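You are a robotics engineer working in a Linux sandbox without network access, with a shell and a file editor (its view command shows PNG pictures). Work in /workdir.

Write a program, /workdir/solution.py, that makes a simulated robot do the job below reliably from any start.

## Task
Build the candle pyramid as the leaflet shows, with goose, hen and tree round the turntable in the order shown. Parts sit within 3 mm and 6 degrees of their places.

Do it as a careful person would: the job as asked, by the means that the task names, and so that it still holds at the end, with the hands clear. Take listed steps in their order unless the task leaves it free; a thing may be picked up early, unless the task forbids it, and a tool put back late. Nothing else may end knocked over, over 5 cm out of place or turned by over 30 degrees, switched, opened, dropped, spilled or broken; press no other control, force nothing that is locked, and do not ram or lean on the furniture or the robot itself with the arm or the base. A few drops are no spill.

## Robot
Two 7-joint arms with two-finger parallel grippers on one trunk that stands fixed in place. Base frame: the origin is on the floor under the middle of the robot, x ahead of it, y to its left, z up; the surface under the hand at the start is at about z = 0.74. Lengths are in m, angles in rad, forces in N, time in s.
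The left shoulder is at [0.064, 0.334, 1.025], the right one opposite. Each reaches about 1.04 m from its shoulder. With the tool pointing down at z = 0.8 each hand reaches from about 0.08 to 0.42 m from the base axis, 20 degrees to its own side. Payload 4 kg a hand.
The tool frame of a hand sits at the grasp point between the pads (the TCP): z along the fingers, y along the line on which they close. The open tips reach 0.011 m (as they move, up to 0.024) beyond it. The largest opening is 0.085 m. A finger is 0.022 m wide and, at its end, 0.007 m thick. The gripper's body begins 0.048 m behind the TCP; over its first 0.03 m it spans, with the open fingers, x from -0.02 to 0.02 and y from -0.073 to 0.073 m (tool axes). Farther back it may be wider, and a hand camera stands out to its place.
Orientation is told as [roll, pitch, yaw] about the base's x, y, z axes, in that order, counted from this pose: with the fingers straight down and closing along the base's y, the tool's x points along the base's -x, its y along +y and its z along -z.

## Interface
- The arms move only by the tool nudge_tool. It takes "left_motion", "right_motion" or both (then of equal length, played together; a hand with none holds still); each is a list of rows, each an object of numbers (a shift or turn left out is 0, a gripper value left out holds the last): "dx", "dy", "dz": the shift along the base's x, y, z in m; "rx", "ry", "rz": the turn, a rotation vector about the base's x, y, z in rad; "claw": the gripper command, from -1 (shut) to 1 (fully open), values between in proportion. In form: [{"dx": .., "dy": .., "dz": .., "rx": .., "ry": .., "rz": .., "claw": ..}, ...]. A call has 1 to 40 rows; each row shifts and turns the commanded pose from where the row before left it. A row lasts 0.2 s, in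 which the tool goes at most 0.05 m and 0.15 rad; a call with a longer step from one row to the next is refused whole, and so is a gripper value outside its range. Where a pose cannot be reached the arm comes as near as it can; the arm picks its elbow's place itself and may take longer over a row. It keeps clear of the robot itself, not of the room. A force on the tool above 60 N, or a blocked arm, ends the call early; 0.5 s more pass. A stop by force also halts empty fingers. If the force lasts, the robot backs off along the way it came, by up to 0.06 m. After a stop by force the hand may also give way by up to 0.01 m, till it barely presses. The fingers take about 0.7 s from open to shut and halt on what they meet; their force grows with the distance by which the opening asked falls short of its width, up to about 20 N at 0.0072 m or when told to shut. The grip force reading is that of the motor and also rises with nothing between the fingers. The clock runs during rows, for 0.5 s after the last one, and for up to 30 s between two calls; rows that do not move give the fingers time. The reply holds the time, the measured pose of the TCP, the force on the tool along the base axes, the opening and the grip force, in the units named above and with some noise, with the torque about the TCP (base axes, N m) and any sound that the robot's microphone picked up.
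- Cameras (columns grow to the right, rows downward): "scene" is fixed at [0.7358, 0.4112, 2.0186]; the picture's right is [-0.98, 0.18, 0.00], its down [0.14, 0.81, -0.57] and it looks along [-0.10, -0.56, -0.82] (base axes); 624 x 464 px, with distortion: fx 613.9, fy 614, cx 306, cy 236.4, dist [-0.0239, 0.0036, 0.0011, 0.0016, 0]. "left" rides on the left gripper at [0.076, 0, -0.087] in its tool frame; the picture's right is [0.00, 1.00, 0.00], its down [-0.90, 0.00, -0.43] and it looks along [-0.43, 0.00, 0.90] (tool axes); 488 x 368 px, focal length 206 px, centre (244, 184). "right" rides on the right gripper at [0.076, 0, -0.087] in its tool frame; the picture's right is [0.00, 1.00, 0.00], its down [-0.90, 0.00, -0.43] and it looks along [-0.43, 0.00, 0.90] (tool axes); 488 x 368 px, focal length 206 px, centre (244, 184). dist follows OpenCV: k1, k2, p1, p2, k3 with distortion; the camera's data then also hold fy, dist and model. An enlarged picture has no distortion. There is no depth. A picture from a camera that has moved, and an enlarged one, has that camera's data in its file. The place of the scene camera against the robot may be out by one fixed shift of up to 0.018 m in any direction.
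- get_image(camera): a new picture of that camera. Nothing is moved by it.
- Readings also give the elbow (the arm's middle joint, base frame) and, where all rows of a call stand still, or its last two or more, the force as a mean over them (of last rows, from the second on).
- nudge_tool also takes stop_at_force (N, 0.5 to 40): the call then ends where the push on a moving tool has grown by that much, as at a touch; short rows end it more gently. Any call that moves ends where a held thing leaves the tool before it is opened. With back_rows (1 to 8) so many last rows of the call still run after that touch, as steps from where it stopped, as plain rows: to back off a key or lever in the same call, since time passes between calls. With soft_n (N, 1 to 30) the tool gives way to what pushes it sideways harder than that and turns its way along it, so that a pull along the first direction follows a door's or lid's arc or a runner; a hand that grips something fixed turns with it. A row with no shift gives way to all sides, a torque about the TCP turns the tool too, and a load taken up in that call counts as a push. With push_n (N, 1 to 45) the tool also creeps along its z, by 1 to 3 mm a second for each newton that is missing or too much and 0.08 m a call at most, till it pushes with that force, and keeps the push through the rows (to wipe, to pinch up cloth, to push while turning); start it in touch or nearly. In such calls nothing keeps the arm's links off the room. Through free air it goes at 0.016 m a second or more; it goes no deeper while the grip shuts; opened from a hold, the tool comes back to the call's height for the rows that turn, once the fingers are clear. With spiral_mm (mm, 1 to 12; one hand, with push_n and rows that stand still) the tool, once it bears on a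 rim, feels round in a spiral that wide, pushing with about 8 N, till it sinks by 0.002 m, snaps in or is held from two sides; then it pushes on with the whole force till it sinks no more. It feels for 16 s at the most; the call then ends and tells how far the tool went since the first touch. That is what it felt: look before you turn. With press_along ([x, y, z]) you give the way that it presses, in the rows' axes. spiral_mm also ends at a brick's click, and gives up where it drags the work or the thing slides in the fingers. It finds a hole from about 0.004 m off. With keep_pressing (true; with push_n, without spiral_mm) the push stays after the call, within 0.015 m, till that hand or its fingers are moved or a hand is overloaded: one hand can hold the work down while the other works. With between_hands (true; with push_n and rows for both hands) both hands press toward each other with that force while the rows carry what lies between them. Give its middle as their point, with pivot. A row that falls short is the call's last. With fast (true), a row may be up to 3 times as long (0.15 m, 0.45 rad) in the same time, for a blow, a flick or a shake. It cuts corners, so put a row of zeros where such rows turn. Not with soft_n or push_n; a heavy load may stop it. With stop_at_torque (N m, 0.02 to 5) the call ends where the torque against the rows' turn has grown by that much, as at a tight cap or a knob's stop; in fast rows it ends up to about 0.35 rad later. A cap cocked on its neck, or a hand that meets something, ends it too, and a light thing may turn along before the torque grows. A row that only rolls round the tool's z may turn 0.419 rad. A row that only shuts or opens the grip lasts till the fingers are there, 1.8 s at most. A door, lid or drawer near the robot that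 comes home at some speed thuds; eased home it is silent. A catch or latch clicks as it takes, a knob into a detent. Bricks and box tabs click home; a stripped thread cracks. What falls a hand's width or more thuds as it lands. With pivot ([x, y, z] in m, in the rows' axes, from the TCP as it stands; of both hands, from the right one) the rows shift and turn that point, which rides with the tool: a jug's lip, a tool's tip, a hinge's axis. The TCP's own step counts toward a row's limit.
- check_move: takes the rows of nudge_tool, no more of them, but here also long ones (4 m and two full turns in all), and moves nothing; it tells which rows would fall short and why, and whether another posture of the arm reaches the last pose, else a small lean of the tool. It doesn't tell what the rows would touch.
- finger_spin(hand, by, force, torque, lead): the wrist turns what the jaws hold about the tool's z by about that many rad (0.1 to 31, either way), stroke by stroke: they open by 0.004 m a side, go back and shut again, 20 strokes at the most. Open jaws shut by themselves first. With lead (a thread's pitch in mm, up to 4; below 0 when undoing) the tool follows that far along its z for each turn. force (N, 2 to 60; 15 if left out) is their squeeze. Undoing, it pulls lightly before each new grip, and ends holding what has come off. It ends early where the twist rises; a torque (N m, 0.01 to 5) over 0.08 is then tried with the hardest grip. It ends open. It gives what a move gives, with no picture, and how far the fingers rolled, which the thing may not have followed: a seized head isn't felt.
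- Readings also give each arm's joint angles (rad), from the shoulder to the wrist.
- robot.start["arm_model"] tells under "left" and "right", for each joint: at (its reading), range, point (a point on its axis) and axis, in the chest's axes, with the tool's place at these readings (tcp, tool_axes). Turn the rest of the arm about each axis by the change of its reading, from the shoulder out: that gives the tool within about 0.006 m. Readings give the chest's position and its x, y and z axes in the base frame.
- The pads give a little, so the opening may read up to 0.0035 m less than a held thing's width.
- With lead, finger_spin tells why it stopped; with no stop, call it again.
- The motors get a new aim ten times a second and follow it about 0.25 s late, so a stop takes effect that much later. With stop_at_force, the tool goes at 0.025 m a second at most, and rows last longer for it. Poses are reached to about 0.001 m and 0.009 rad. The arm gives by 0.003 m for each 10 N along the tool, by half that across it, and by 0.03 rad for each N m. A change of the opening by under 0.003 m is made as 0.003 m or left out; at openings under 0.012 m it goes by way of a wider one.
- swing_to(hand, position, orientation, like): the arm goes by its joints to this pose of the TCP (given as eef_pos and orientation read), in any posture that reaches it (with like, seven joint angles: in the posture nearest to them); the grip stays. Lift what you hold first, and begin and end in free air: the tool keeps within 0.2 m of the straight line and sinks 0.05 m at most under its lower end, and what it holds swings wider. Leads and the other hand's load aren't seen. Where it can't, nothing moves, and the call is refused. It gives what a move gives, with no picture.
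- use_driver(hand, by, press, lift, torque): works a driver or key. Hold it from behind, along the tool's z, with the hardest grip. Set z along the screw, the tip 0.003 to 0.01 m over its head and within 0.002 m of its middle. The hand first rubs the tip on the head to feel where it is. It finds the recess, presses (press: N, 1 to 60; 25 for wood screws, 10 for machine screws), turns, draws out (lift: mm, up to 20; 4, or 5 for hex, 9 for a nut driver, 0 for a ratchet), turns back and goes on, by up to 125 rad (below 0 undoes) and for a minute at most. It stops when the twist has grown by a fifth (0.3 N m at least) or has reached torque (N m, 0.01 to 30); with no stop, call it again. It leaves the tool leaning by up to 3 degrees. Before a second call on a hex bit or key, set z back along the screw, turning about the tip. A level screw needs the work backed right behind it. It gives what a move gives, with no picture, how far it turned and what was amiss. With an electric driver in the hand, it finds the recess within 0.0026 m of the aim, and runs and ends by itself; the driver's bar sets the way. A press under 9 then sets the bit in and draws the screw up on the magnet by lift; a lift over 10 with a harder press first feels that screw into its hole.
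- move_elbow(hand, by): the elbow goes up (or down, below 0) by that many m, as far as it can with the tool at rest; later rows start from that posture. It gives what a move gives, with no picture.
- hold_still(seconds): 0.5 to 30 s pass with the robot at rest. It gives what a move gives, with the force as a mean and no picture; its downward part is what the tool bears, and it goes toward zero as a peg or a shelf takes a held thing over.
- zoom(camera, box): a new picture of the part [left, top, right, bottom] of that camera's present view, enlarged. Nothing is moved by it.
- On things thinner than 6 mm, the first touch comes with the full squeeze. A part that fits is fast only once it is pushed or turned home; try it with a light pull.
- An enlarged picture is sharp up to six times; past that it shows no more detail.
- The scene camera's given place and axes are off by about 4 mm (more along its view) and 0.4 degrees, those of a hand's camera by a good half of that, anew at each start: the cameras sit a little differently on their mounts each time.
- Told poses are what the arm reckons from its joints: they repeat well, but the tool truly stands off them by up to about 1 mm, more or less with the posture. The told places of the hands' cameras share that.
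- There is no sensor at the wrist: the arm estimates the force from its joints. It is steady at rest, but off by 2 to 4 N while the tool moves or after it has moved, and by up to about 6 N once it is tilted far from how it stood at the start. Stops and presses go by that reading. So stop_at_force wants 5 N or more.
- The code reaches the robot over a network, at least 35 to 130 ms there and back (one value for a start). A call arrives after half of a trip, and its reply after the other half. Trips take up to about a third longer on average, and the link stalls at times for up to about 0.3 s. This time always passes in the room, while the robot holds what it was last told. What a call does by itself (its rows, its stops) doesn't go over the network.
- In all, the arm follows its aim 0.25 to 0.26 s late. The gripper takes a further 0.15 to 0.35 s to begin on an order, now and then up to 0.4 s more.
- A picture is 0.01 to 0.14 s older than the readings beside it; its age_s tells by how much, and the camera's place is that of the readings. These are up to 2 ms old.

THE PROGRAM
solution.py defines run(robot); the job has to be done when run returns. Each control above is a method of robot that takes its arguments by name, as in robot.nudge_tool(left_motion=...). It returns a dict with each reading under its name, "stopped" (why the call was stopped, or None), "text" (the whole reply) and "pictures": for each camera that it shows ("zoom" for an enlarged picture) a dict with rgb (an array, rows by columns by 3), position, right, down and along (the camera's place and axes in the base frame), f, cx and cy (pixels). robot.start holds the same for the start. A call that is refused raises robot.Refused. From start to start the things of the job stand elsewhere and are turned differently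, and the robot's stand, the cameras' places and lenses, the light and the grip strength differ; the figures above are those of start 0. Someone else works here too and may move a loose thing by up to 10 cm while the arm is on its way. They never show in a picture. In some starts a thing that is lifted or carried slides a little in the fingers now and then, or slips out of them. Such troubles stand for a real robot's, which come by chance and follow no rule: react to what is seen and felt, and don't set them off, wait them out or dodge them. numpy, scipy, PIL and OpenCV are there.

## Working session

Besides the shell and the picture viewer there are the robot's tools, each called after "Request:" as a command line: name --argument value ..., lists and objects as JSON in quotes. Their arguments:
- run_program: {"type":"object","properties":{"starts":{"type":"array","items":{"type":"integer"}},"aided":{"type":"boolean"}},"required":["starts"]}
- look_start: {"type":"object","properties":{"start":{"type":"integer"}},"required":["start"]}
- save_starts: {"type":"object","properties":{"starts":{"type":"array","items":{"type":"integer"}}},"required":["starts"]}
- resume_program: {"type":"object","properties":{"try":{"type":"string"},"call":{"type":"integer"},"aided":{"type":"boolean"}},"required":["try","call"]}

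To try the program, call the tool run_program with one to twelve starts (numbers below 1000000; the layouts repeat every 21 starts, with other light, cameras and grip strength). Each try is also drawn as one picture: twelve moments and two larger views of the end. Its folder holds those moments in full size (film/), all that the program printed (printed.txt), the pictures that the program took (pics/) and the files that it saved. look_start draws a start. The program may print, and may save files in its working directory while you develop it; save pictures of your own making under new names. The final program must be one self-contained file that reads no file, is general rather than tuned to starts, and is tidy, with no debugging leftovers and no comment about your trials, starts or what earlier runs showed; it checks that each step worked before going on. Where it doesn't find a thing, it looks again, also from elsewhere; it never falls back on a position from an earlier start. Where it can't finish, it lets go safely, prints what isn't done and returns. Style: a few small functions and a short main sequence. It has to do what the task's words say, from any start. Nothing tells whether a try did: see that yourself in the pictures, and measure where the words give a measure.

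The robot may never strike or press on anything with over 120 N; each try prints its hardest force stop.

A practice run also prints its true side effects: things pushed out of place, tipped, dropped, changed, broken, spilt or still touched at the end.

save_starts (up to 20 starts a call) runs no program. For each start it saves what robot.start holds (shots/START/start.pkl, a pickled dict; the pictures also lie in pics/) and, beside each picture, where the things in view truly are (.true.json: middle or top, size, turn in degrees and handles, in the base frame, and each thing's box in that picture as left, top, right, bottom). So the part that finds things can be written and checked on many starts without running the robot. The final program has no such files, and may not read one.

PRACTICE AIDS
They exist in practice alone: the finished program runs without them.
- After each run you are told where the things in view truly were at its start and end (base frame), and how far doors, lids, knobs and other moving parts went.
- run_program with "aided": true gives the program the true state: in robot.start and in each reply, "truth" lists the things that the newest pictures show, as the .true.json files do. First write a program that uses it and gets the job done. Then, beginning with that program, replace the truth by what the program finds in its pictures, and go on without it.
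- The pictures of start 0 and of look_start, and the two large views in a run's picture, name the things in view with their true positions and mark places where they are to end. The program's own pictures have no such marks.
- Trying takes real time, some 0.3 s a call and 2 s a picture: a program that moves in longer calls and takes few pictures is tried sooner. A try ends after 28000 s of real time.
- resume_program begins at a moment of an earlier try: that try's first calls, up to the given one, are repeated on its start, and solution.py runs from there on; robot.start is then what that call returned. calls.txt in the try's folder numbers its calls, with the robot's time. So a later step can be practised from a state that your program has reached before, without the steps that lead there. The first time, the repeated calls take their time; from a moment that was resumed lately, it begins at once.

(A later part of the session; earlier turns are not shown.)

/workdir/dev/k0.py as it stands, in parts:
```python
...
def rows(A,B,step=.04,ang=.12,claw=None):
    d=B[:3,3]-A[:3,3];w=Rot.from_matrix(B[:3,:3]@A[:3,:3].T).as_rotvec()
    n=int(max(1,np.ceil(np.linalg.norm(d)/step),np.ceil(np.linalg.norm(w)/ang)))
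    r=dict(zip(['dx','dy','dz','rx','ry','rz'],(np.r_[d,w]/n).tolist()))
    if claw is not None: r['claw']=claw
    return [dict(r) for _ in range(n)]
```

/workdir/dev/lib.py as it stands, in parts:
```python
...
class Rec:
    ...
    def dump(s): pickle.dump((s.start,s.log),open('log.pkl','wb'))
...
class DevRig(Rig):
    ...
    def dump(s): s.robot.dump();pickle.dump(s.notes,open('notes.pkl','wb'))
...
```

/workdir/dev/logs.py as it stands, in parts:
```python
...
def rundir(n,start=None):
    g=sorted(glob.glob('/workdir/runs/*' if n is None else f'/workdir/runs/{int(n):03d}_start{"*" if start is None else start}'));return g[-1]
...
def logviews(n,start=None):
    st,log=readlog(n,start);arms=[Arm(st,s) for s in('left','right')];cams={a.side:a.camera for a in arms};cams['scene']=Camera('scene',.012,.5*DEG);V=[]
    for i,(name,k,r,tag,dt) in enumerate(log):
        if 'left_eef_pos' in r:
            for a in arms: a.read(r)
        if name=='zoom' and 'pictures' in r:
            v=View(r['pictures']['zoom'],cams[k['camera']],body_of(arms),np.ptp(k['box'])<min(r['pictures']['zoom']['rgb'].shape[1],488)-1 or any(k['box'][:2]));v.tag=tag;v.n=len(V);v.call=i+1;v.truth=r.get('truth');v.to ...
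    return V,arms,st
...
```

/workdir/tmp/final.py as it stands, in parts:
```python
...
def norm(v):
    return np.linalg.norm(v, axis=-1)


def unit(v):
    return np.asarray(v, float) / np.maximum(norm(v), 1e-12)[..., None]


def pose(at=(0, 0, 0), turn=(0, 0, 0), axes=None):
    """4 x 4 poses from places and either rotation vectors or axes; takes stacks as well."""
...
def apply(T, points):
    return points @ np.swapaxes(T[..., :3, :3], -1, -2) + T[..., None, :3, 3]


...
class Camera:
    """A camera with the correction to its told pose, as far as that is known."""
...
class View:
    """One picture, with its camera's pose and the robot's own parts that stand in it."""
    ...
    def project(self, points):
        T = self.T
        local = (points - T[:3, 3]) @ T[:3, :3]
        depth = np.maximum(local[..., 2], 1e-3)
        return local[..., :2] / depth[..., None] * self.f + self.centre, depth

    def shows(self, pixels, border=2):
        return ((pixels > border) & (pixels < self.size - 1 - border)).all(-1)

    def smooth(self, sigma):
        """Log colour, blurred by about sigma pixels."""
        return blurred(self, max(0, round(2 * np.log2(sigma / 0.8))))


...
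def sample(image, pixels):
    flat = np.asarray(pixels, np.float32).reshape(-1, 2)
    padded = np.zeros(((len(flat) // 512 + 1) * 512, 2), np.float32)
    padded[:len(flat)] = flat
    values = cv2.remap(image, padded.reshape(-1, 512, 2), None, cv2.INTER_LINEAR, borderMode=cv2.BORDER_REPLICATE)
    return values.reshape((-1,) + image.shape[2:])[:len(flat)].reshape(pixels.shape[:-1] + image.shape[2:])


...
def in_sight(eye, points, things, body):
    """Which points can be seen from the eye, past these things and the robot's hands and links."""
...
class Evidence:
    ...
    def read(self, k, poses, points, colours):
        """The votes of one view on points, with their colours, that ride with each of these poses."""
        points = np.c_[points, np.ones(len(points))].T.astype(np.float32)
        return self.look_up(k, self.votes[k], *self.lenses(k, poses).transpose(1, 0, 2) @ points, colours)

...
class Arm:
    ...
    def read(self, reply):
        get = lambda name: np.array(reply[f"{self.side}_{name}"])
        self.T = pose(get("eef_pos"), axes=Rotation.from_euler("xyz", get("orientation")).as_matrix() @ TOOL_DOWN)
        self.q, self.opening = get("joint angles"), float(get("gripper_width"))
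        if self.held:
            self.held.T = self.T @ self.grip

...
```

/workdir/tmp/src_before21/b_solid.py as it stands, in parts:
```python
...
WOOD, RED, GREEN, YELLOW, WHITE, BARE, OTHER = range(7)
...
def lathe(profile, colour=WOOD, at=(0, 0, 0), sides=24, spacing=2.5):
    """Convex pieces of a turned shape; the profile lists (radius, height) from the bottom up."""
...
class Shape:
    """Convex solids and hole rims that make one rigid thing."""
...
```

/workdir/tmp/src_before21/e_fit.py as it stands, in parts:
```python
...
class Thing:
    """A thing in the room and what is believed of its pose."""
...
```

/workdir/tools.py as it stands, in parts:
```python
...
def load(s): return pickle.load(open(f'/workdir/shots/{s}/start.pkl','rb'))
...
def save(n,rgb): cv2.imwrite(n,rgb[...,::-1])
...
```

```bash
cd /workdir && export OPENBLAS_NUM_THREADS=1 && grep -o "'candle': \[[^]]*\]" tmp/b.txt | tail -1;  grep "^38" tmp/a.txt | grep -o "'vane': \[[^]]*\]"; grep -E "candle|trouble" runs/022_start39/notes.txt | grep -vE "slot|seat " | awk '$1>450' | cut -c1-130 | head -70
```

```text
'candle': ['635:0.88/-0.18', '680:0.86/-0.16', '715:0.88/-0.18', '739:0.79/+0.08', '752:0.80/+0.09', '765:0.71/+0.15', '781:0.77/+0.10']
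'vane': ['430:0.89/-0.09', '457:0.89/-0.09', '489:0.88/-0.09', '529:0.90/-0.07', '565:0.88/-0.10', '576:0.83/-0.04', '606:0.88/-0.08', '625:0.77/+0.06']
578 t=982 c=304 trouble the yoke slipped out of the left hand
631 t=1073 c=315 plan candle 0.1103 left [28] [0.014] 0
635 t=1080 c=315 locate candle(0.88) v294 0 [0.5 1.3 1.2 | 0.2 -0.0 0.6]
640 t=1086 c=316 plan candle 0.04981 left [160] [0.014] 0
648 t=1102 c=318 locate candle(0.89) v296,297 0 [-0.4 -0.5 -0.8 | -0.2 0.0 0.3]
648 t=1102 c=319 measure candle(0.88) base(0.73) v296,297 [0.0 0.3 0.4 | 0.1 -0.1 0.0]
648 t=1102 c=319 error candle(0.89) [0.2 0.8 36.8 | 0.1 -0.4 -0.0]
648 t=1102 c=319 EXP drop candle(0.89)
653 t=1110 c=319 trouble the candle slipped out of the left hand
664 t=1119 c=320 review v298,299,300,301,302,303,304,305 [candle]
676 t=1149 c=325 found candle(0.83) 0.1714
676 t=1149 c=326 plan candle 0.3121 right [27] [0.014] 0
680 t=1159 c=326 locate candle(0.85) v311,312 0 [0.3 0.8 0.3 | 0.0 -0.0 -1.0]
686 t=1166 c=327 plan candle 0.05466 right [160] [0.014] 0
693 t=1176 c=329 locate candle(0.84) v315,316,317 0 [-0.7 0.8 -1.0 | 0.2 0.1 0.5]
693 t=1176 c=329 measure candle(0.82) base(0.82) v315,316,317 [-0.3 0.1 0.1 | -0.0 0.0 -0.0]
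693 t=1176 c=329 error candle(0.84) [-0.2 -0.4 37.4 | -0.6 -0.0 -0.0]
697 t=1179 c=329 locate candle(0.79) v318,319,320 0 [0.5 -0.7 0.9 | -0.3 -0.1 0.9]
697 t=1179 c=329 measure candle(0.71) base(0.79) v318,319,320 [0.1 -0.1 -0.1 | -0.0 0.0 -0.0]
697 t=1179 c=329 error candle(0.79) [-0.9 0.7 19.3 | 0.0 0.0 -0.0]
701 t=1180 c=330 locate candle(0.78) v321,322,323 1 [0.1 -0.3 0.2 | -0.4 -0.2 0.6]
701 t=1180 c=330 measure candle(0.77) base(0.79) v321,322,323 [0.0 -0.0 0.2 | -0.0 -0.0 -0.0]
701 t=1180 c=330 error candle(0.78) [-0.2 -0.0 18.9 | 0.1 0.1 0.0]
705 t=1184 c=330 locate candle(0.82) v324,325,326 0 [-0.0 0.4 0.1 | -1.1 0.0 0.7]
705 t=1184 c=331 measure candle(0.79) base(0.77) v324,325,326 [-0.1 0.1 -0.2 | 0.0 0.0 -0.0]
705 t=1184 c=331 error candle(0.82) [-0.3 0.5 0.3 | 0.4 0.2 -0.0]
711 t=1188 c=331 locate candle(0.84) v327,328,329 0 [0.5 0.6 -0.2 | -0.1 0.0 0.9]
711 t=1188 c=331 measure candle(0.85) base(0.78) v327,328,329 [0.1 0.1 -0.1 | -0.0 0.0 0.0]
711 t=1188 c=331 error candle(0.84) [-0.4 0.2 0.2 | -0.2 0.0 -0.0]
711 t=1188 c=332 plan candle 0.1132 left [28] [0.014] 0
715 t=1194 c=332 locate candle(0.88) v330 0 [0.7 1.3 1.0 | 0.0 -0.1 0.5]
720 t=1201 c=332 plan candle 0.149 left [160] [0.014] 0
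724 t=1206 c=333 locate candle(0.88) v332,333 0 [0.6 -1.0 0.4 | -0.1 0.3 -1.1]
724 t=1206 c=333 measure candle(0.88) base(0.79) v332,333 [0.0 -0.5 0.4 | -0.1 -0.0 -0.0]
724 t=1206 c=333 error candle(0.88) [-0.4 0.4 37.8 | 0.1 -0.2 0.0]
727 t=1208 c=333 locate candle(0.90) v334,335 0 [0.1 -0.1 0.5 | -0.1 -0.2 0.2]
727 t=1208 c=333 measure candle(0.89) base(0.77) v334,335 [0.0 -0.2 0.3 | -0.1 -0.0 -0.0]
727 t=1208 c=333 error candle(0.90) [0.5 -0.1 19.0 | -0.0 -0.2 -0.0]
730 t=1211 c=333 locate candle(0.89) v336,337 0 [0.1 0.2 -0.0 | -0.2 -0.0 -0.5]
730 t=1211 c=334 measure candle(0.89) base(0.78) v336,337 [0.2 0.2 -0.1 | -0.0 -0.0 0.0]
730 t=1211 c=334 error candle(0.89) [-0.1 0.3 0.2 | 0.2 -0.0 0.0]
735 t=1214 c=334 locate candle(0.92) v338,339 0 [-0.0 -0.4 0.1 | -0.2 -0.1 -0.9]
735 t=1214 c=334 measure candle(0.92) base(0.84) v338,339 [-0.1 0.1 0.1 | 0.0 -0.0 -0.0]
735 t=1214 c=334 error candle(0.92) [-0.1 0.3 0.2 | 0.2 0.2 -0.0]
735 t=1214 c=335 plan candle 100.2 any None [0.014] 0
739 t=1220 c=335 locate candle(0.80) v340 0 [-0.5 0.4 0.1 | 0.0 0.3 0.7]
749 t=1238 c=342 plan candle 8.964 left [39 82 54] [0.014 0.014 0.014] 0
752 t=1246 c=343 locate candle(0.80) v341 0 [-1.0 0.2 -2.0 | -0.1 -0.2 0.3]
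756 t=1252 c=346 plan candle 8.231 left [160 83 56] [0.014 0.014 0.014] 0
765 t=1275 c=349 locate candle(0.72) v342,343,344 3 [0.2 -1.4 -0.8 | 0.1 -0.1 0.1]
771 t=1283 c=350 plan candle 3.009 right [160 60] [0.014 0.014] 0
781 t=1299 c=352 locate candle(0.77) v345,346,347 1 [0.8 0.9 0.5 | 0.3 0.0 -0.3]
787 t=1307 c=352 plan candle 0.2055 left [160] [0.014] 0
795 t=1357 c=396 locate candle(0.69) v348,349 5 [0.1 -0.1 -0.9 | 0.4 0.4 1.5]
795 t=1357 c=396 measure candle(0.68) base(0.74) v348,349 [-0.3 -0.1 -0.8 | 0.1 0.0 0.1]
795 t=1357 c=396 error candle(0.69) [0.5 -0.0 38.6 | 0.2 -0.6 -0.0]
798 t=1359 c=397 locate candle(0.64) v350,351 7 [-0.1 -0.2 -1.4 | 0.4 0.1 -0.4]
798 t=1359 c=397 measure candle(0.62) base(0.72) v350,351 [0.2 -0.0 -0.4 | 0.1 -0.0 -0.0]
798 t=1359 c=397 error candle(0.64) [0.9 0.3 17.4 | 0.0 -0.6 -0.0]
802 t=1364 c=398 locate candle(0.62) v352,353,354 8 [0.0 0.4 0.1 | -0.3 -0.0 1.0]
802 t=1364 c=399 measure candle(0.57) base(0.75) v352,353,354 [-0.2 0.4 0.0 | -0.0 -0.0 0.0]
802 t=1364 c=399 error candle(0.62) [0.9 -0.1 1.3 | 0.1 -0.6 0.0]
808 t=1368 c=399 locate candle(0.72) v355,356,357 3 [0.7 -0.2 1.6 | -0.0 0.0 0.2]
808 t=1368 c=399 measure candle(0.71) base(0.74) v355,356,357 [-0.0 -0.2 -0.1 | -0.0 0.0 -0.0]
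808 t=1368 c=399 error candle(0.72) [0.1 -0.3 2.8 | 0.0 0.0 0.0]
869 t=1470 c=413 trouble the vane slipped out of the left hand
879 t=1486 c=414 doubted candle(0.72) (np.float64(0.38333333333333336), np.float64(0.5166666666666667)) candle(0.60) [-0.8 0.6 -0.
1122 t=1923 c=517 trouble no way was found to bring a vane to its place
1131 t=1933 c=519 doubted candle(0.72) (np.float64(0.35), np.float64(0.55)) candle(0.59) [-0.6 0.8 -0.8 | 0.5 -3.5 0.1]
1143 t=1957 c=522 locate candle(0.70) v474,471,473,470,472 5 [0.6 -0.8 0.5 | -1.4 -5.3 -0.4]
```

```bash
cd /workdir && export OPENBLAS_NUM_THREADS=1 && python3 dev/v.py 22 39 739,781,808 none locate; grep -E "found candle|seat candle" runs/022_start39/notes.txt | cut -c1-120; grep -n "def candle_shape" -A6 src/c_shapes.py; grep -n '"candle"\|"column"' src/c_shapes.py src/f_find.py | cut -c1-220;  grep -n "def column_shape" -A6 src/c_shapes.py
```

```text
739 t=1220 c=335 locate candle(0.80) v340 0 [-0.5 0.4 0.1 | 0.0 0.3 0.7]
781 t=1299 c=352 locate candle(0.77) v345,346,347 1 [0.8 0.9 0.5 | 0.3 0.0 -0.3]
808 t=1368 c=399 locate candle(0.72) v355,356,357 3 [0.7 -0.2 1.6 | -0.0 0.0 0.2]
676 t=1149 c=322 seat candle(0.44) [0 0 0] [13.0 -23.5 -26.5 | -24.9 -15.3 -0.0]
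676 t=1149 c=325 found candle(0.83) 0.1714
src/c_shapes.py:107:    "base": base_shape(), "turntable": turntable_shape(), "column": column_shape(), "yoke": yoke_shape(),
src/c_shapes.py:109:    "candle": Shape(lathe([(6, 0), (7, 1), (7, 71), (3.4, 75)], YELLOW)),
src/f_find.py:7:RESTS = {"turntable": (Z, (0.31, 0, 0.95), (0.95, 0, -0.33)), "yoke": (Z,), "column": (X, Z), "candle": (X, Z),
src/f_find.py:11:TELLING = {"turntable": RED, "yoke": RED, "hub": RED, "hen": RED, "goose": GREEN, "tree": GREEN, "candle": YELLOW}
src/f_find.py:13:LOOKALIKES = {"rack": (20 * X, Z), "goose": (Z, Z), "hen": (Z, Z), "vane": (5 * Z, X), "column": (65 * Z, X),
src/f_find.py:14:              "candle": (37 * Z, X)}
42:def column_shape():
43-    return Shape(lathe([(3.7, 0), (5, 1.4), (5, 12), (9.5, 12), (9.5, 17), (6.3, 22), (8.2, 27.5), (6.1, 36), (7.2, 50),
44-                        (7.7, 64), (7.4, 80), (6.4, 96), (8.2, 102), (6.3, 107), (9.5, 112), (9.5, 117.5), (5, 117.5),
45-                        (5, 129.6), (3.7, 131)]))
46-
47-
48-def yoke_shape():
```

View /workdir/tmp/v.png

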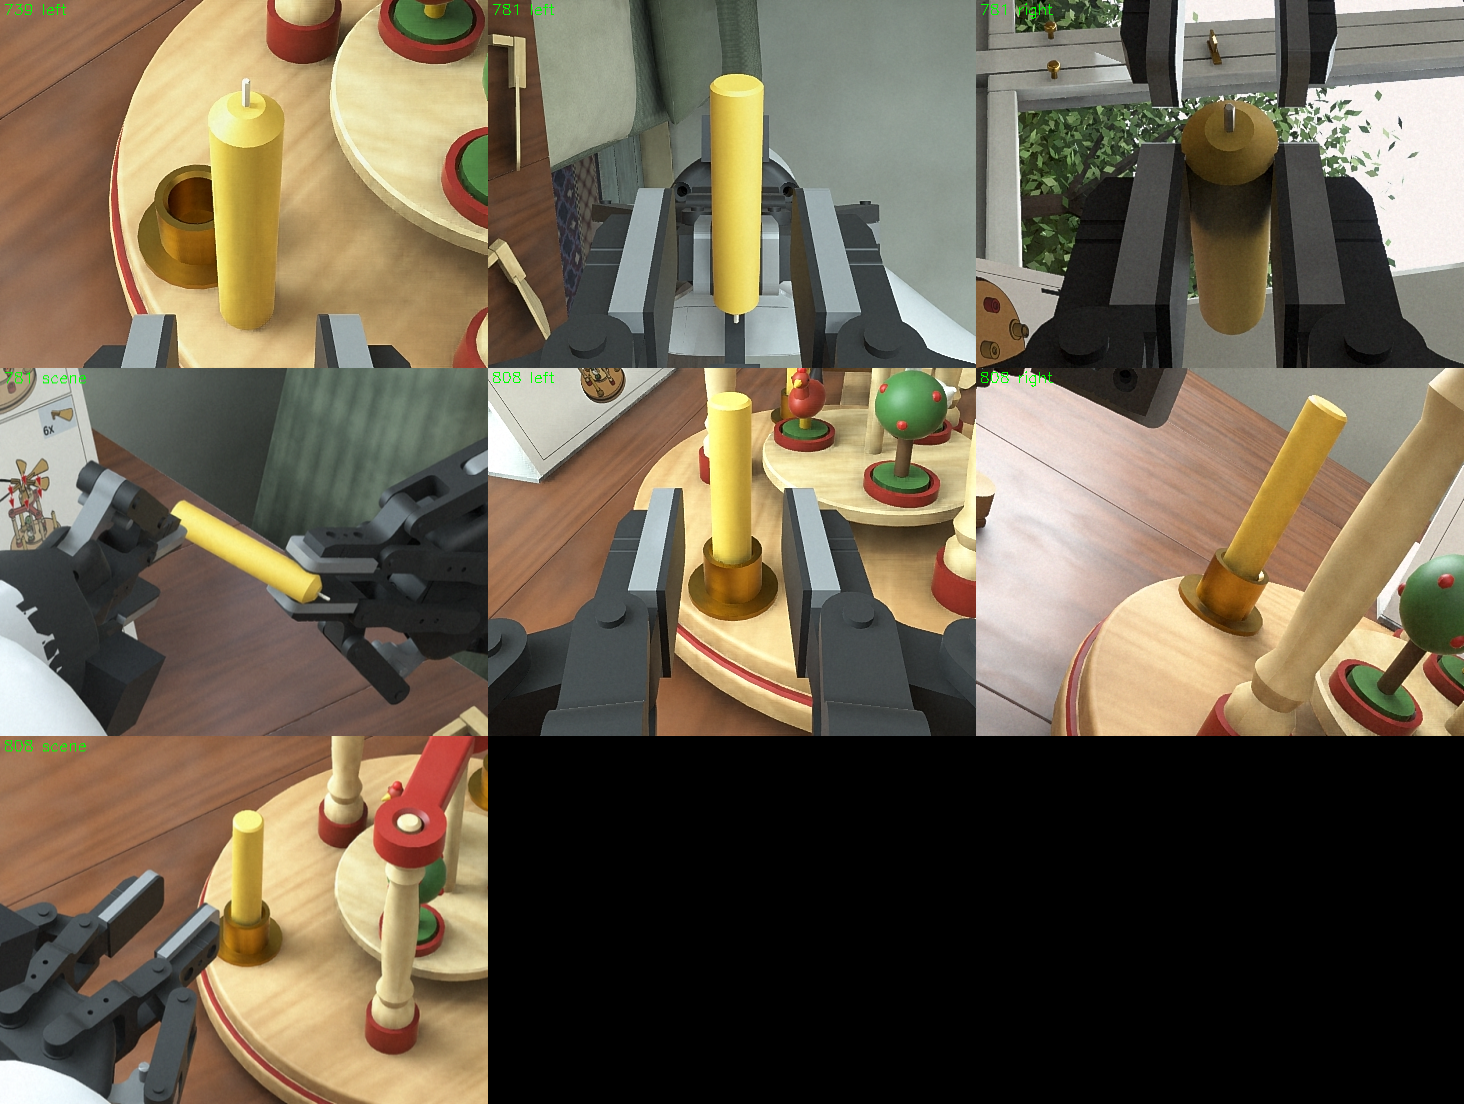

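```bash
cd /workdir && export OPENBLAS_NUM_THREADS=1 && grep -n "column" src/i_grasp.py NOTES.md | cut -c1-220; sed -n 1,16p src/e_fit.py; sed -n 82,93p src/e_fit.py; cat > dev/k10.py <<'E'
exec(open('/workdir/dev/logs.py').read())
# rectified side views of columns: radius profile, upright and mirrored
ims=[]
for run,start in (('21','38'),('20','27'),('21','40')):
    V,arms,st=logviews(run,start);N=pickle.load(open(rundir(run,start)+'/notes.pkl','rb'))
    best=[]
    for n in N:
        w=n['line'].split()
        if len(w)>4 and w[3]=='measure' and w[4].startswith('column'):
            W=[Thing(k,T) for k,T in n['things']]
            for i in n['views']:
                v=V[i];v.camera.fix=n['fix'][v.camera.name]
                c=[t for t in W if t.kind=='column'];t=max(c,key=lambda t:t.T[2,3])
                mid=apply(t.T,t.shape.middle[None])[0];d=v.T[:3,3]-mid
                if t.T[2,3]>.785 and abs(unit(d)@t.T[:3,2])<.55 and v.shows(v.project(apply(t.T,np.array([[0,0,0],[0,0,.131]])))[0]).all():
                    ax=t.T[:3,2];side=unit(np.cross(ax,d))
                    zz,xx=np.meshgrid(np.arange(136,-5,-.2)*MM,np.arange(-14,14,.2)*MM,indexing='ij')
                    px=v.project((t.T[:3,3]+zz[...,None]*ax+xx[...,None]*side).reshape(-1,3))[0].reshape(*zz.shape,2).astype(np.float32)
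                    best.append((abs(unit(d)@ax)+norm(d),cv2.remap(v.rgb,px[...,0],px[...,1],cv2.INTER_CUBIC)))
    best.sort(key=lambda b:b[0])
    for _,im in best[:2]: ims+= [im,im[::-1]]
cv2.imwrite('/workdir/tmp/v.png',np.hstack(ims)[...,::-1])
E
timeout 550 python3 dev/k10.py
```

```text
src/i_grasp.py:110:    if kind == "column":
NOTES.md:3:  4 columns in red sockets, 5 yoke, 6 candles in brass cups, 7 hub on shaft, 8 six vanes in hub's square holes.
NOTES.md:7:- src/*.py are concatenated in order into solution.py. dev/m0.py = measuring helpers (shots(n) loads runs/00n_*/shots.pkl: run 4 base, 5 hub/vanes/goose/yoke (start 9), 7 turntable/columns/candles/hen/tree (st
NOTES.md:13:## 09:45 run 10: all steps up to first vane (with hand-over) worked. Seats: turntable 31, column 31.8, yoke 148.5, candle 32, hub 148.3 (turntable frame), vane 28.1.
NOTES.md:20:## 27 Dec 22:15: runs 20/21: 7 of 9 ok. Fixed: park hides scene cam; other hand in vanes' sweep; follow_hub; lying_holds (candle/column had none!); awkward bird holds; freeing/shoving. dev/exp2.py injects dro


# ---------------------------------------------------------------- fitting shapes to pictures

class Thing:
    """A thing in the room and what is believed of its pose."""

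    def __init__(self, kind, T, seat=None):
        self.kind, self.shape, self.T = kind, SHAPES[kind], np.array(T)
        self.match, self.mismatch, self.score = 0.0, 0.0, 0.0
        self.seat, self.failures, self.cramped = seat, 0, None


def twist_rows(points, pull, origin):
    return np.c_[pull, np.cross(points - origin, pull)]

def match(thing, views, others=(), slack=0.35 * MM):
    """The shares of a thing's visible edges that the pictures bear out and belie; both are low if few are seen."""
    hits = [np.zeros(0, bool)]
    for view in views:
        edges = contour(thing, view, others)
        if len(edges):
            pixels, normals, pull = edge_normals(view, apply(thing.T, edges[:, :3]), edges[:, 3:] @ thing.T[:3, :3].T)
            span = max(1.0, slack * np.median(norm(pull)))
            offsets, strengths = find_edges(view, pixels, normals, 3 * span)
            hits.append(((abs(offsets) < span) & (strengths > 1.5 * EDGE_FLOOR)).any(1))
    hits = np.concatenate(hits)
    return hits.sum() / (len(hits) + 12), (~hits).sum() / (len(hits) + 12)
```

View /workdir/tmp/v.png

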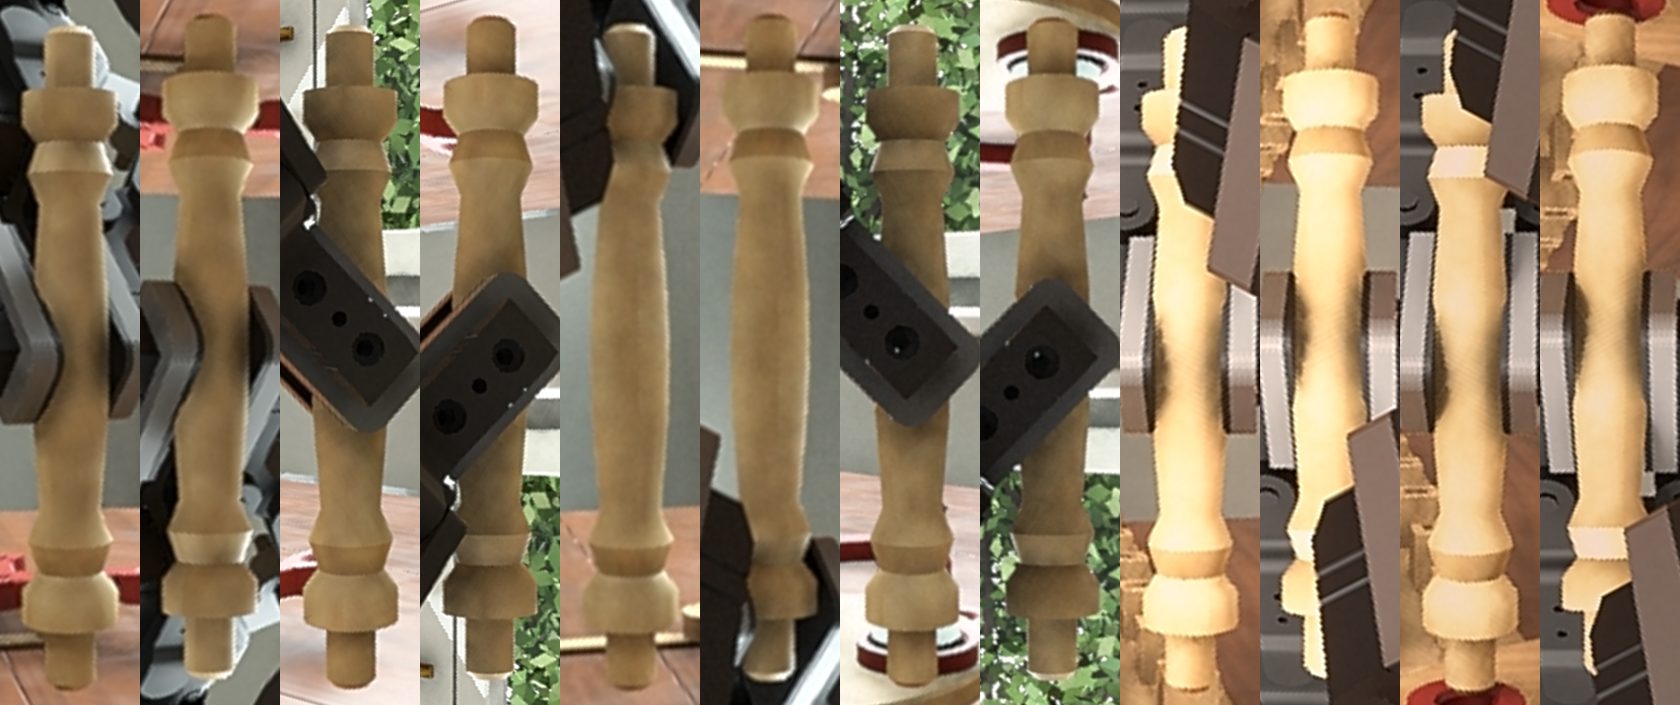

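```bash
cd /workdir && export OPENBLAS_NUM_THREADS=1 && cat > dev/k11.py <<'E'
exec(open('/workdir/dev/logs.py').read())
# collect close views of columns and candles (true way up) with their poses
data={'column':[],'candle':[],'vane':[]}
for run,start in [a.split(':') for a in sys.argv[2:]]:
    V,arms,st=logviews(run,start);N=pickle.load(open(rundir(run,start)+'/notes.pkl','rb'))
    for j,n in enumerate(N[:-1]):
        w=n['line'].split()
        if len(w)>4 and w[3]=='locate' and (kind:=w[4].split('(')[0]) in data and n['views']:
            nx=N[j+1];what=nx['line'].split()[3]
            if what not in('closed','measure'): continue
            if what=='measure': nx=N[j+2]
            W=[Thing(k,T) for k,T in nx['things']]
            vs=[V[i] for i in n['views']]
            import copy
            vs=[copy.copy(v) for v in vs]
            for v in vs: v.camera=copy.copy(v.camera);v.camera.fix=n['fix'][v.camera.name]
            c=[t for t in W if t.kind==kind]
            if not c: continue
            t=min(c,key=lambda t:sum(norm(v.project(apply(t.T,t.shape.middle[None]))[0][0]-v.size/2) for v in vs))
            data[kind].append((f'{run}:{start}:{w[0]}:{what}',t.T,[(x.kind,x.T) for x in W if x is not t],[dict(v.__dict__,camera=(v.camera.name,v.camera.fix)) for v in vs]))
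print({k:len(v) for k,v in data.items()})
pickle.dump(data,open(sys.argv[1],'wb'))
E
sed -n 1,75p src/d_view.py; sed -n 1,45p src/b_solid.py; grep -n "def lathe" -A22 src/*.py | cut -d- -f3- | cut -c1-150
```

```text
# ---------------------------------------------------------------- pictures

class Camera:
    """A camera with the correction to its told pose, as far as that is known."""

    def __init__(self, name, shift, turn):
        self.name, self.fix = name, np.eye(4)
        self.spread = np.repeat([shift, turn], 3)


class View:
    """One picture, with its camera's pose and the robot's own parts that stand in it."""

    def __init__(self, picture, camera, body=None, enlarged=False):
        self.rgb, self.camera, self.body, self.enlarged = picture["rgb"], camera, body, enlarged
        axes = np.array([picture[k] for k in ("right", "down", "along")]).T
        self.told = pose(picture["position"], axes=Rotation.from_matrix(axes).as_matrix())
        self.f, self.centre = picture["f"], np.array([picture["cx"], picture["cy"]]) - PIXEL_ORIGIN
        self.size = np.array(self.rgb.shape[1::-1])
        self.slip, self.votes = np.eye(4), None

    @property
    def T(self):
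        return self.slip @ self.told @ self.camera.fix

    def project(self, points):
        T = self.T
        local = (points - T[:3, 3]) @ T[:3, :3]
        depth = np.maximum(local[..., 2], 1e-3)
        return local[..., :2] / depth[..., None] * self.f + self.centre, depth

    def shows(self, pixels, border=2):
        return ((pixels > border) & (pixels < self.size - 1 - border)).all(-1)

    def smooth(self, sigma):
        """Log colour, blurred by about sigma pixels."""
        return blurred(self, max(0, round(2 * np.log2(sigma / 0.8))))


@functools.lru_cache(60)
def blurred(view, level):
    return np.log(cv2.GaussianBlur(view.rgb.astype(np.float32), (0, 0), 0.8 * 2 ** (level / 2)) + 90)


def sample(image, pixels):
    flat = np.asarray(pixels, np.float32).reshape(-1, 2)
    padded = np.zeros(((len(flat) // 512 + 1) * 512, 2), np.float32)
    padded[:len(flat)] = flat
    values = cv2.remap(image, padded.reshape(-1, 512, 2), None, cv2.INTER_LINEAR, borderMode=cv2.BORDER_REPLICATE)
    return values.reshape((-1,) + image.shape[2:])[:len(flat)].reshape(pixels.shape[:-1] + image.shape[2:])


def crossing(eye, points, middles, radii):
    """Which balls (of each set, if there are several) each line from the eye to a point passes through."""
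    middles, reach = middles - eye, norm(points - eye)[:, None]
    ahead = unit(points - eye) @ np.swapaxes(middles, -1, -2)
    along = np.clip(ahead, 0, reach)
    return (middles ** 2).sum(-1)[..., None, :] - 2 * along * ahead + along ** 2 < radii ** 2


def in_sight(eye, points, things, body):
    """Which points can be seen from the eye, past these things and the robot's hands and links."""
    hands, middles, radii = body
    shapes = [(t.shape, t.T) for t in things] + hands
    bounds = np.array([np.r_[T[:3, :3] @ shape.middle + T[:3, 3], shape.radius] for shape, T in shapes])
    middles, radii = np.vstack([bounds[:, :3], middles]), np.r_[bounds[:, 3], radii]
    crossed, outside = crossing(eye, points, middles, radii), norm(middles - eye) > radii + 0.01
    seen = ~(crossed & outside)[:, len(shapes):].any(1)
    for (shape, T), near in zip(shapes, crossed.T):
        if (near := near & seen).any():
            back = inv(T)
            seen[near] = ~shape.hides(apply(back, points[near]), apply(back, eye[None])[0])
    return seen


# ---------------------------------------------------------------- solids (drawn in mm, kept in m)

WOOD, RED, GREEN, YELLOW, WHITE, BARE, OTHER = range(7)


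class Solid:
    """A convex piece with its faces, points along its edges and points on its skin."""

    def __init__(self, corners, colour=WOOD, spacing=2.5):
        hull = ConvexHull(np.asarray(corners, float) * MM)
        points, normals = hull.points, hull.equations[:, :3]
        self.colour, self.corners = colour, points[hull.vertices]
        self.planes = np.unique(hull.equations.round(7), axis=0)
        self.middle = (points.min(0) + points.max(0)) / 2
        self.radius = norm(points - self.middle).max()
        a, k = np.nonzero(hull.neighbors > np.arange(len(normals))[:, None])
        b = hull.neighbors[a, k]
        bend = (normals[a] * normals[b]).sum(1)
        a, b, k, bend = (v[bend < 0.99999] for v in (a, b, k, bend))
        ends = [points[hull.simplices[a, (k + j) % 3]] for j in (1, 2)]
        self.edges = edge_points(*ends, normals[a], normals[b], bend < np.cos(35 * DEG))
        self.skin = skin_points(points[hull.simplices], normals, spacing * MM)


def edge_points(start, end, left, right, sharp):
    """Rows of place, direction, both face normals, sharpness and length, about every 2 mm."""
    count = np.ceil(norm(end - start) / (2 * MM)).astype(int)
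    i = np.repeat(np.arange(len(count)), count)
    along = (np.arange(len(i)) - (np.cumsum(count) - count)[i] + 0.5) / count[i]
    run = (end - start)[i]
    return np.c_[start[i] + run * along[:, None], unit(run), left[i], right[i], sharp[i], norm(run) / count[i]]


def skin_points(triangles, normals, spacing):
    """Rows of place and normal, spread evenly over the triangles."""
    rng = np.random.default_rng(0)
    area = norm(np.cross(triangles[:, 1] - triangles[:, 0], triangles[:, 2] - triangles[:, 0])) / 2
    i = rng.choice(len(area), int(8 * area.sum() / spacing ** 2) + 8, p=area / area.sum())
    points = (rng.dirichlet([1, 1, 1], len(i))[..., None] * triangles[i]).sum(1)
    keep = np.unique(np.round(points / spacing), axis=0, return_index=True)[1]
    return np.c_[points, normals[i]][keep]


src/b_solid.py:46:def lathe(profile, colour=WOOD, at=(0, 0, 0), sides=24, spacing=2.5):
    """Convex pieces of a turned shape; the profile lists (radius, height) from the bottom up."""
    pieces, run = [], list(profile[:2])
    for point in list(profile[2:]) + [None]:
        (r0, z0), (r1, z1) = run[-2:]
        if point is None or (r1 - r0) * (point[1] - z1) < (z1 - z0) * (point[0] - r1) - 1e-9:
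            if run[-1][1] > run[0][1]:
                rings = [polar(r, np.arange(sides) * 360 / sides, z) for r, z in run]
                pieces.append(Solid(np.vstack(rings) + at, colour, spacing))
            run = run[-1:]
        run.append(point)
    return pieces


def block(xs, ys, zs, colour=WOOD, bevel=0.0, place=np.eye(4), spacing=2.5):
    """A box between these bounds, its edges rounded by bevel."""
    low, high = np.array([xs, ys, zs], float).T
    signs = grid(*[(-1, 1)] * 3)
    rounding = unit(np.r_[np.eye(3), list(itertools.permutations([0, 1, 3 ** 0.5]))]) * bevel
    corners = (low + high) / 2 + signs[:, None] * ((high - low) / 2 - bevel + rounding)
    return [Solid(apply(place, corners.reshape(-1, 3)), colour, spacing)]
```

```bash
cd /workdir && export OPENBLAS_NUM_THREADS=1 && (timeout 500 python3 dev/k11.py tmp/d1.pkl 21:33 21:34 21:38 21:40 & timeout 500 python3 dev/k11.py tmp/d2.pkl 20:27 20:28 20:29 22:21 22:39; wait); ls -la tmp/d?.pkl; cat > dev/k12.py <<'E'
exec(open('/workdir/dev/logs.py').read())
def load(kind):
    out=[]
    for f in ('d1','d2'):
        for tag,T,others,vs in pickle.load(open(f'/workdir/tmp/{f}.pkl','rb'))[kind]:
            views=[]
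            for d in vs:
                v=View.__new__(View);v.__dict__.update(d);v.camera=Camera(d['camera'][0],.002,.01);v.camera.fix=d['camera'][1];views.append(v)
            out.append((tag,T,[Thing(k,x) for k,x in others],views))
    return out
E
cat > dev/k13.py <<'E'
exec(open('/workdir/dev/k12.py').read())
D=[d for d in load('column') if not d[0].startswith('22')];Zs=np.arange(-3,135,.25);rows=[];Xs=np.arange(2,12,.1)
for tag,T,others,views in D:
    t=Thing('column',T);fit([t],views,[LOOSE],others)
    for v in views:
        mid=apply(t.T,t.shape.middle[None])[0];d=v.T[:3,3]-mid;ax=t.T[:3,2];side=unit(np.cross(ax,d))
        if v.f/norm(d)<2200: continue
        for s in(1,-1):
            P=t.T[:3,3]+Zs[:,None,None]*MM*ax+s*Xs[None,:,None]*MM*side
            px=v.project(P)[0];im=sample(v.smooth(.8),px);g=norm(np.gradient(im,axis=1))
            vis=in_sight(v.T[:3,3],P[:,60],others,v.body)&v.shows(px[:,60])&(abs(unit(v.T[:3,3]-P[:,60])@ax)<.45)
            rows.append((np.minimum(g,.03)*vis[:,None],vis))
G=sum(r for r,_ in rows)/np.maximum(sum(v for _,v in rows),1)[:,None];print(len(rows),sum(v for _,v in rows)[::40])
im=cv2.resize(np.uint8(np.clip(G/G.max()*300,0,255)).T[::-1],None,fx=3,fy=3*.4*2,interpolation=cv2.INTER_CUBIC);im=cv2.cvtColor(im,cv2.COLOR_GRAY2BGR)
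prof=np.array([(3.7, 0), (5, 1.4), (5, 12), (9.5, 12), (9.5, 17), (6.3, 22), (8.2, 27.5), (6.1, 36), (7.2, 50),(7.7, 64), (7.4, 80), (6.4, 96), (8.2, 102), (6.3, 107), (9.5, 112), (9.5, 117.5), (5, 117.5),(5, 129.6), (3.7, 131)])
a=im.copy()
for r,z in prof: cv2.circle(a,(int((z+3)*12+1),int((12-r)*24-1)),3,(0,0,255),-1)
b=im[:,::-1].copy();sh=int((135-3-129.5)*12);b=np.roll(b,-sh,1);c=im.copy();c[...,2]=b[...,0]
cv2.imwrite('/workdir/tmp/v.png',np.vstack([a,c]));np.save('/workdir/tmp/G.npy',G)
E
timeout 500 python3 dev/k13.py
```

```text
{'column': 65, 'candle': 66, 'vane': 146}
{'column': 84, 'candle': 85, 'vane': 178}
-rw-r--r-- 1 agent agent 469557703 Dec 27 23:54 tmp/d1.pkl
-rw-r--r-- 1 agent agent 576583136 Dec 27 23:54 tmp/d2.pkl
356 [16 38 76 76 76 72 32 29 42 57 58 67 68 65]
```

View /workdir/tmp/v.png

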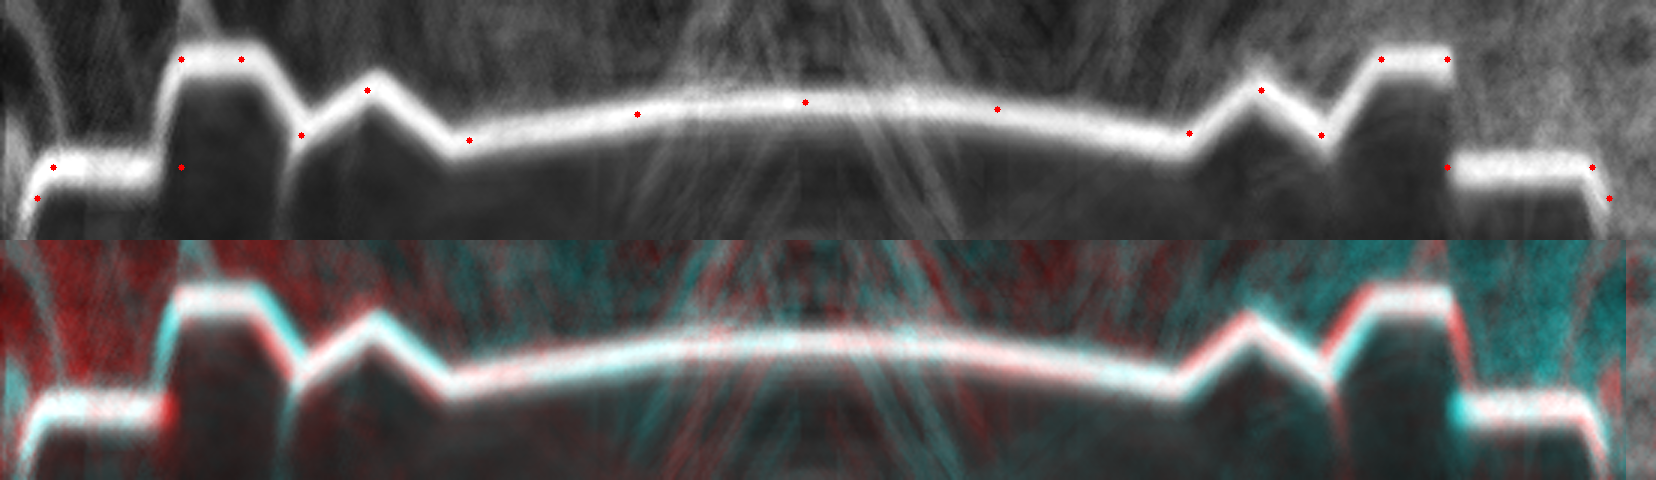

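```bash
cd /workdir && export OPENBLAS_NUM_THREADS=1 && cat > dev/k14.py <<'E'
exec(open('/workdir/dev/k12.py').read())
D=[d for d in load('candle') if not d[0].startswith('22:39')];Zs=np.arange(-5,90,.125);rows=[];Xs=np.arange(-1,10,.125)
for tag,T,others,views in D:
    t=Thing('candle',T);fit([t],views,[LOOSE],others)
    for v in views:
        mid=apply(t.T,t.shape.middle[None])[0];d=v.T[:3,3]-mid;ax=t.T[:3,2];side=unit(np.cross(ax,d))
        if v.f/norm(d)<2200: continue
        for s in(1,-1):
            P=t.T[:3,3]+Zs[:,None,None]*MM*ax+s*Xs[None,:,None]*MM*side
            px=v.project(P)[0];im=sample(v.smooth(.8),px);g=np.hypot(norm(np.gradient(im,axis=1)),norm(np.gradient(im,axis=0)))
            vis=in_sight(v.T[:3,3],P[:,40],others,v.body)&v.shows(px[:,40])&(abs(unit(v.T[:3,3]-P[:,40])@ax)<.3)
            rows.append((np.minimum(g,.05)*vis[:,None],vis))
G=sum(r for r,_ in rows)/np.maximum(sum(v for _,v in rows),1)[:,None];print(len(rows),sum(v for _,v in rows)[::60])
im=cv2.resize(np.uint8(np.clip(G/G.max()*300,0,255)).T[::-1],None,fx=2,fy=2,interpolation=cv2.INTER_CUBIC);im=cv2.cvtColor(im,cv2.COLOR_GRAY2BGR)
for r,z in [(6, 0), (7, 1), (7, 71), (3.4, 75),(0,75),(0,80),(0,85),(1,80)]: cv2.circle(im,(int((z+5)*16+1),int((10-r)*16-1)),2,(0,0,255),-1)
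cv2.imwrite('/workdir/tmp/v.png',cv2.resize(np.hstack([im[:,:300],im[:,-480:]]),None,fx=2,fy=2))
E
timeout 500 python3 dev/k14.py
```

```text
570 [ 10  22  30  72 102  81 104 113 126 149 156 147  51]
```

View /workdir/tmp/v.png

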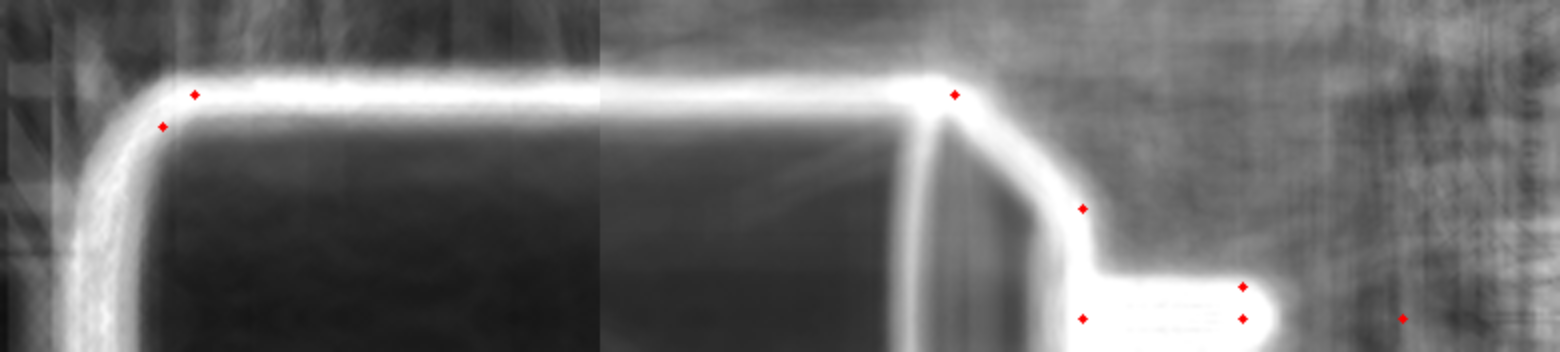

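```bash
cd /workdir && export OPENBLAS_NUM_THREADS=1 && sed -n 68,129p src/b_solid.py | grep -n "class Shape" -A22; cat > dev/k15.py <<'E'
exec(open('/workdir/dev/k12.py').read())
kind=sys.argv[1];D=load(kind)
def sym(half): return Shape(lathe(half+[(r,2*half[-1][1]-z) for r,z in half[-2::-1]]))
def candle(s,t,w=True): return Shape(lathe([(6,0),(7,1),(7,s),(3.3,t)],YELLOW)+(lathe([(.75,t),(.75,t+6)],OTHER,sides=12) if w else []))
models={'column':{'old':SHAPES['column'],'a':sym([(4,0),(5,1),(5,12),(9.5,12),(9.5,18),(6,22.2),(8.5,28),(6,35),(7.1,50),(7.7,65)]),
 'b':sym([(3.7,0),(5,1.4),(5,12),(9.5,12),(9.5,18),(6,22.2),(8.5,28),(6,35),(7.1,50),(7.7,65)]),'c':sym([(3.8,0),(5,1.3),(5,12),(9.5,12),(9.5,18),(6,22),(8.5,28),(6,35),(7.2,52),(7.6,65)])},
 'candle':{'old':SHAPES['candle'],'a':candle(71,75),'b':candle(70,74),'c':candle(70.5,74.5)},'vane':{'old':SHAPES['vane']}}[kind]
for name,shape in models.items():
    SHAPES[kind]=shape;M=[];dz=[];F=[]
    for tag,T,others,views in D:
        t=Thing(kind,T);fit([t],views,[LOOSE],others);M.append(t.match);dz.append((inv(T)@t.T)[2,3]/MM)
        if kind!='column':
            m,ax=LOOKALIKES[kind];b=Thing(kind,t.T@pose(m*MM,np.pi*ax)@pose(-m*MM));fit([b],views,[LOOSE],others);F.append((b.match-t.match,tag))
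    print(name,'match',np.percentile(M,[5,25,50,75]).round(3),'dz',np.percentile(dz,[10,50,90]).round(2))
    if F: print('   flip',np.percentile([f for f,_ in F],[5,25,50,75]).round(3),[f'{t} {f:+.2f}' for f,t in sorted(F)[::-1][:14]])
E
(timeout 560 python3 dev/k15.py column; timeout 200 python3 dev/k15.py vane) & timeout 560 python3 dev/k15.py candle; wait
```

```text
25:class Shape:
26-    """Convex solids and hole rims that make one rigid thing."""
27-
28-    def __init__(self, solids, rims=()):
29-        self.solids = solids
30-        self.corners, self.rims = np.vstack([s.corners for s in solids]), np.vstack([np.empty((0, 14)), *rims])
31-        self.hull = self.corners[ConvexHull(self.corners).vertices]
32-        self.middle = (self.corners.min(0) + self.corners.max(0)) / 2
33-        self.radius = norm(self.corners - self.middle).max()
34-        edges = np.vstack([s.edges for s in solids] + [self.rims])
35-        self.edges = edges[~self.contains(edges[:, :3])]
36-        skin = np.vstack([np.c_[s.skin, np.tile([s.colour, k], (len(s.skin), 1))] for k, s in enumerate(solids)])
37-        if rims:
38-            near = self.rims[cKDTree(self.rims[:, :3]).query(skin[:, :3])[1]]
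39-            inward = skin[:, :3] - near[:, :3]
40-            skin[(abs(inward[:, 2]) < 0.1 * MM) & (np.cross(inward, near[:, 3:6])[:, 2] > 0), 6] = OTHER
41-        self.skin = skin[~self.contains(skin[:, :3] + 0.2 * MM * skin[:, 3:6])]
42-
43-    def contains(self, points):
44-        inside = np.zeros(len(points), bool)
45-        for s in self.solids:
46-            near = np.nonzero(norm(points - s.middle) < s.radius)[0]
47-            inside[near] |= (points[near] @ s.planes[:, :3].T + s.planes[:, 3]).max(1) < -0.05 * MM
old match [0.627 0.691 0.73  0.753] dz [-0.36 -0.07  0.17]
a match [0.633 0.673 0.707 0.742] dz [-0.65 -0.35  0.17]
b match [0.62  0.665 0.694 0.722] dz [-0.65 -0.36  0.09]
c match [0.614 0.652 0.695 0.722] dz [-0.68 -0.4   0.11]
old match [0.719 0.809 0.851 0.881] dz [-0.32  0.06  0.34]
   flip [-0.262 -0.189 -0.154 -0.119] ['22:39:808:measure +0.17', '22:39:765:closed +0.15', '22:39:802:measure +0.10', '22:39:781:closed +0.10', '22:39:798:measure +0.09', '22:39:752:closed +0.09', '22:39:739:closed +0.08', '22:39:795:measure +0.08', '21:38:391:measure +0.04', '21:40:396:measure -0.01', '21:38:399:measure -0.01', '21:34:445:measure -0.05', '21:33:389:measure -0.05', '22:21:702:measure -0.05']
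a match [0.701 0.801 0.841 0.872] dz [-0.27  0.08  0.33]
   flip [-0.272 -0.197 -0.154 -0.11 ] ['22:39:808:measure +0.26', '22:39:795:measure +0.20', '22:39:802:measure +0.18', '22:39:798:measure +0.18', '22:39:781:closed +0.14', '22:39:765:closed +0.14', '22:39:739:closed +0.07', '22:39:752:closed +0.05', '21:40:396:measure +0.04', '21:38:391:measure +0.02', '20:29:434:measure +0.02', '22:21:705:measure -0.03', '21:38:399:measure -0.03', '22:21:702:measure -0.04']
b match [0.666 0.779 0.827 0.864] dz [0.04 0.87 1.2 ]
   flip [-0.269 -0.207 -0.165 -0.107] ['22:39:808:measure +0.26', '22:39:802:measure +0.18', '22:39:798:measure +0.14', '22:39:795:measure +0.13', '22:39:765:closed +0.07', '22:39:739:closed +0.07', '21:38:391:measure +0.06', '22:39:781:closed +0.06', '22:39:752:closed +0.05', '20:29:434:measure +0.03', '21:34:439:measure +0.00', '20:29:431:measure -0.02', '22:21:702:measure -0.03', '22:21:705:measure -0.05']
c match [0.682 0.79  0.838 0.87 ] dz [-0.01  0.5   0.77]
   flip [-0.267 -0.2   -0.155 -0.119] ['22:39:808:measure +0.26', '22:39:798:measure +0.17', '22:39:802:measure +0.17', '22:39:795:measure +0.16', '22:39:765:closed +0.09', '22:39:781:closed +0.09', '22:39:739:closed +0.06', '22:39:752:closed +0.05', '21:38:391:measure +0.04', '22:21:705:measure -0.02', '22:21:702:measure -0.03', '21:34:445:measure -0.04', '21:34:439:measure -0.05', '20:29:434:measure -0.07']
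old match [0.759 0.814 0.854 0.885] dz [-0.3  -0.04  0.17]
   flip [-0.149 -0.114 -0.085 -0.054] ['22:21:870:closed +0.11', '22:21:847:closed +0.06', '21:38:625:closed +0.06', '21:34:610:measure +0.05', '20:27:538:measure +0.01', '20:29:537:measure +0.01', '21:33:638:closed +0.01', '20:29:492:measure +0.01', '22:39:917:measure +0.01', '20:27:541:measure +0.00', '21:38:479:measure +0.00', '21:34:563:measure -0.00', '20:29:692:closed -0.00', '22:39:913:measure -0.00']
```

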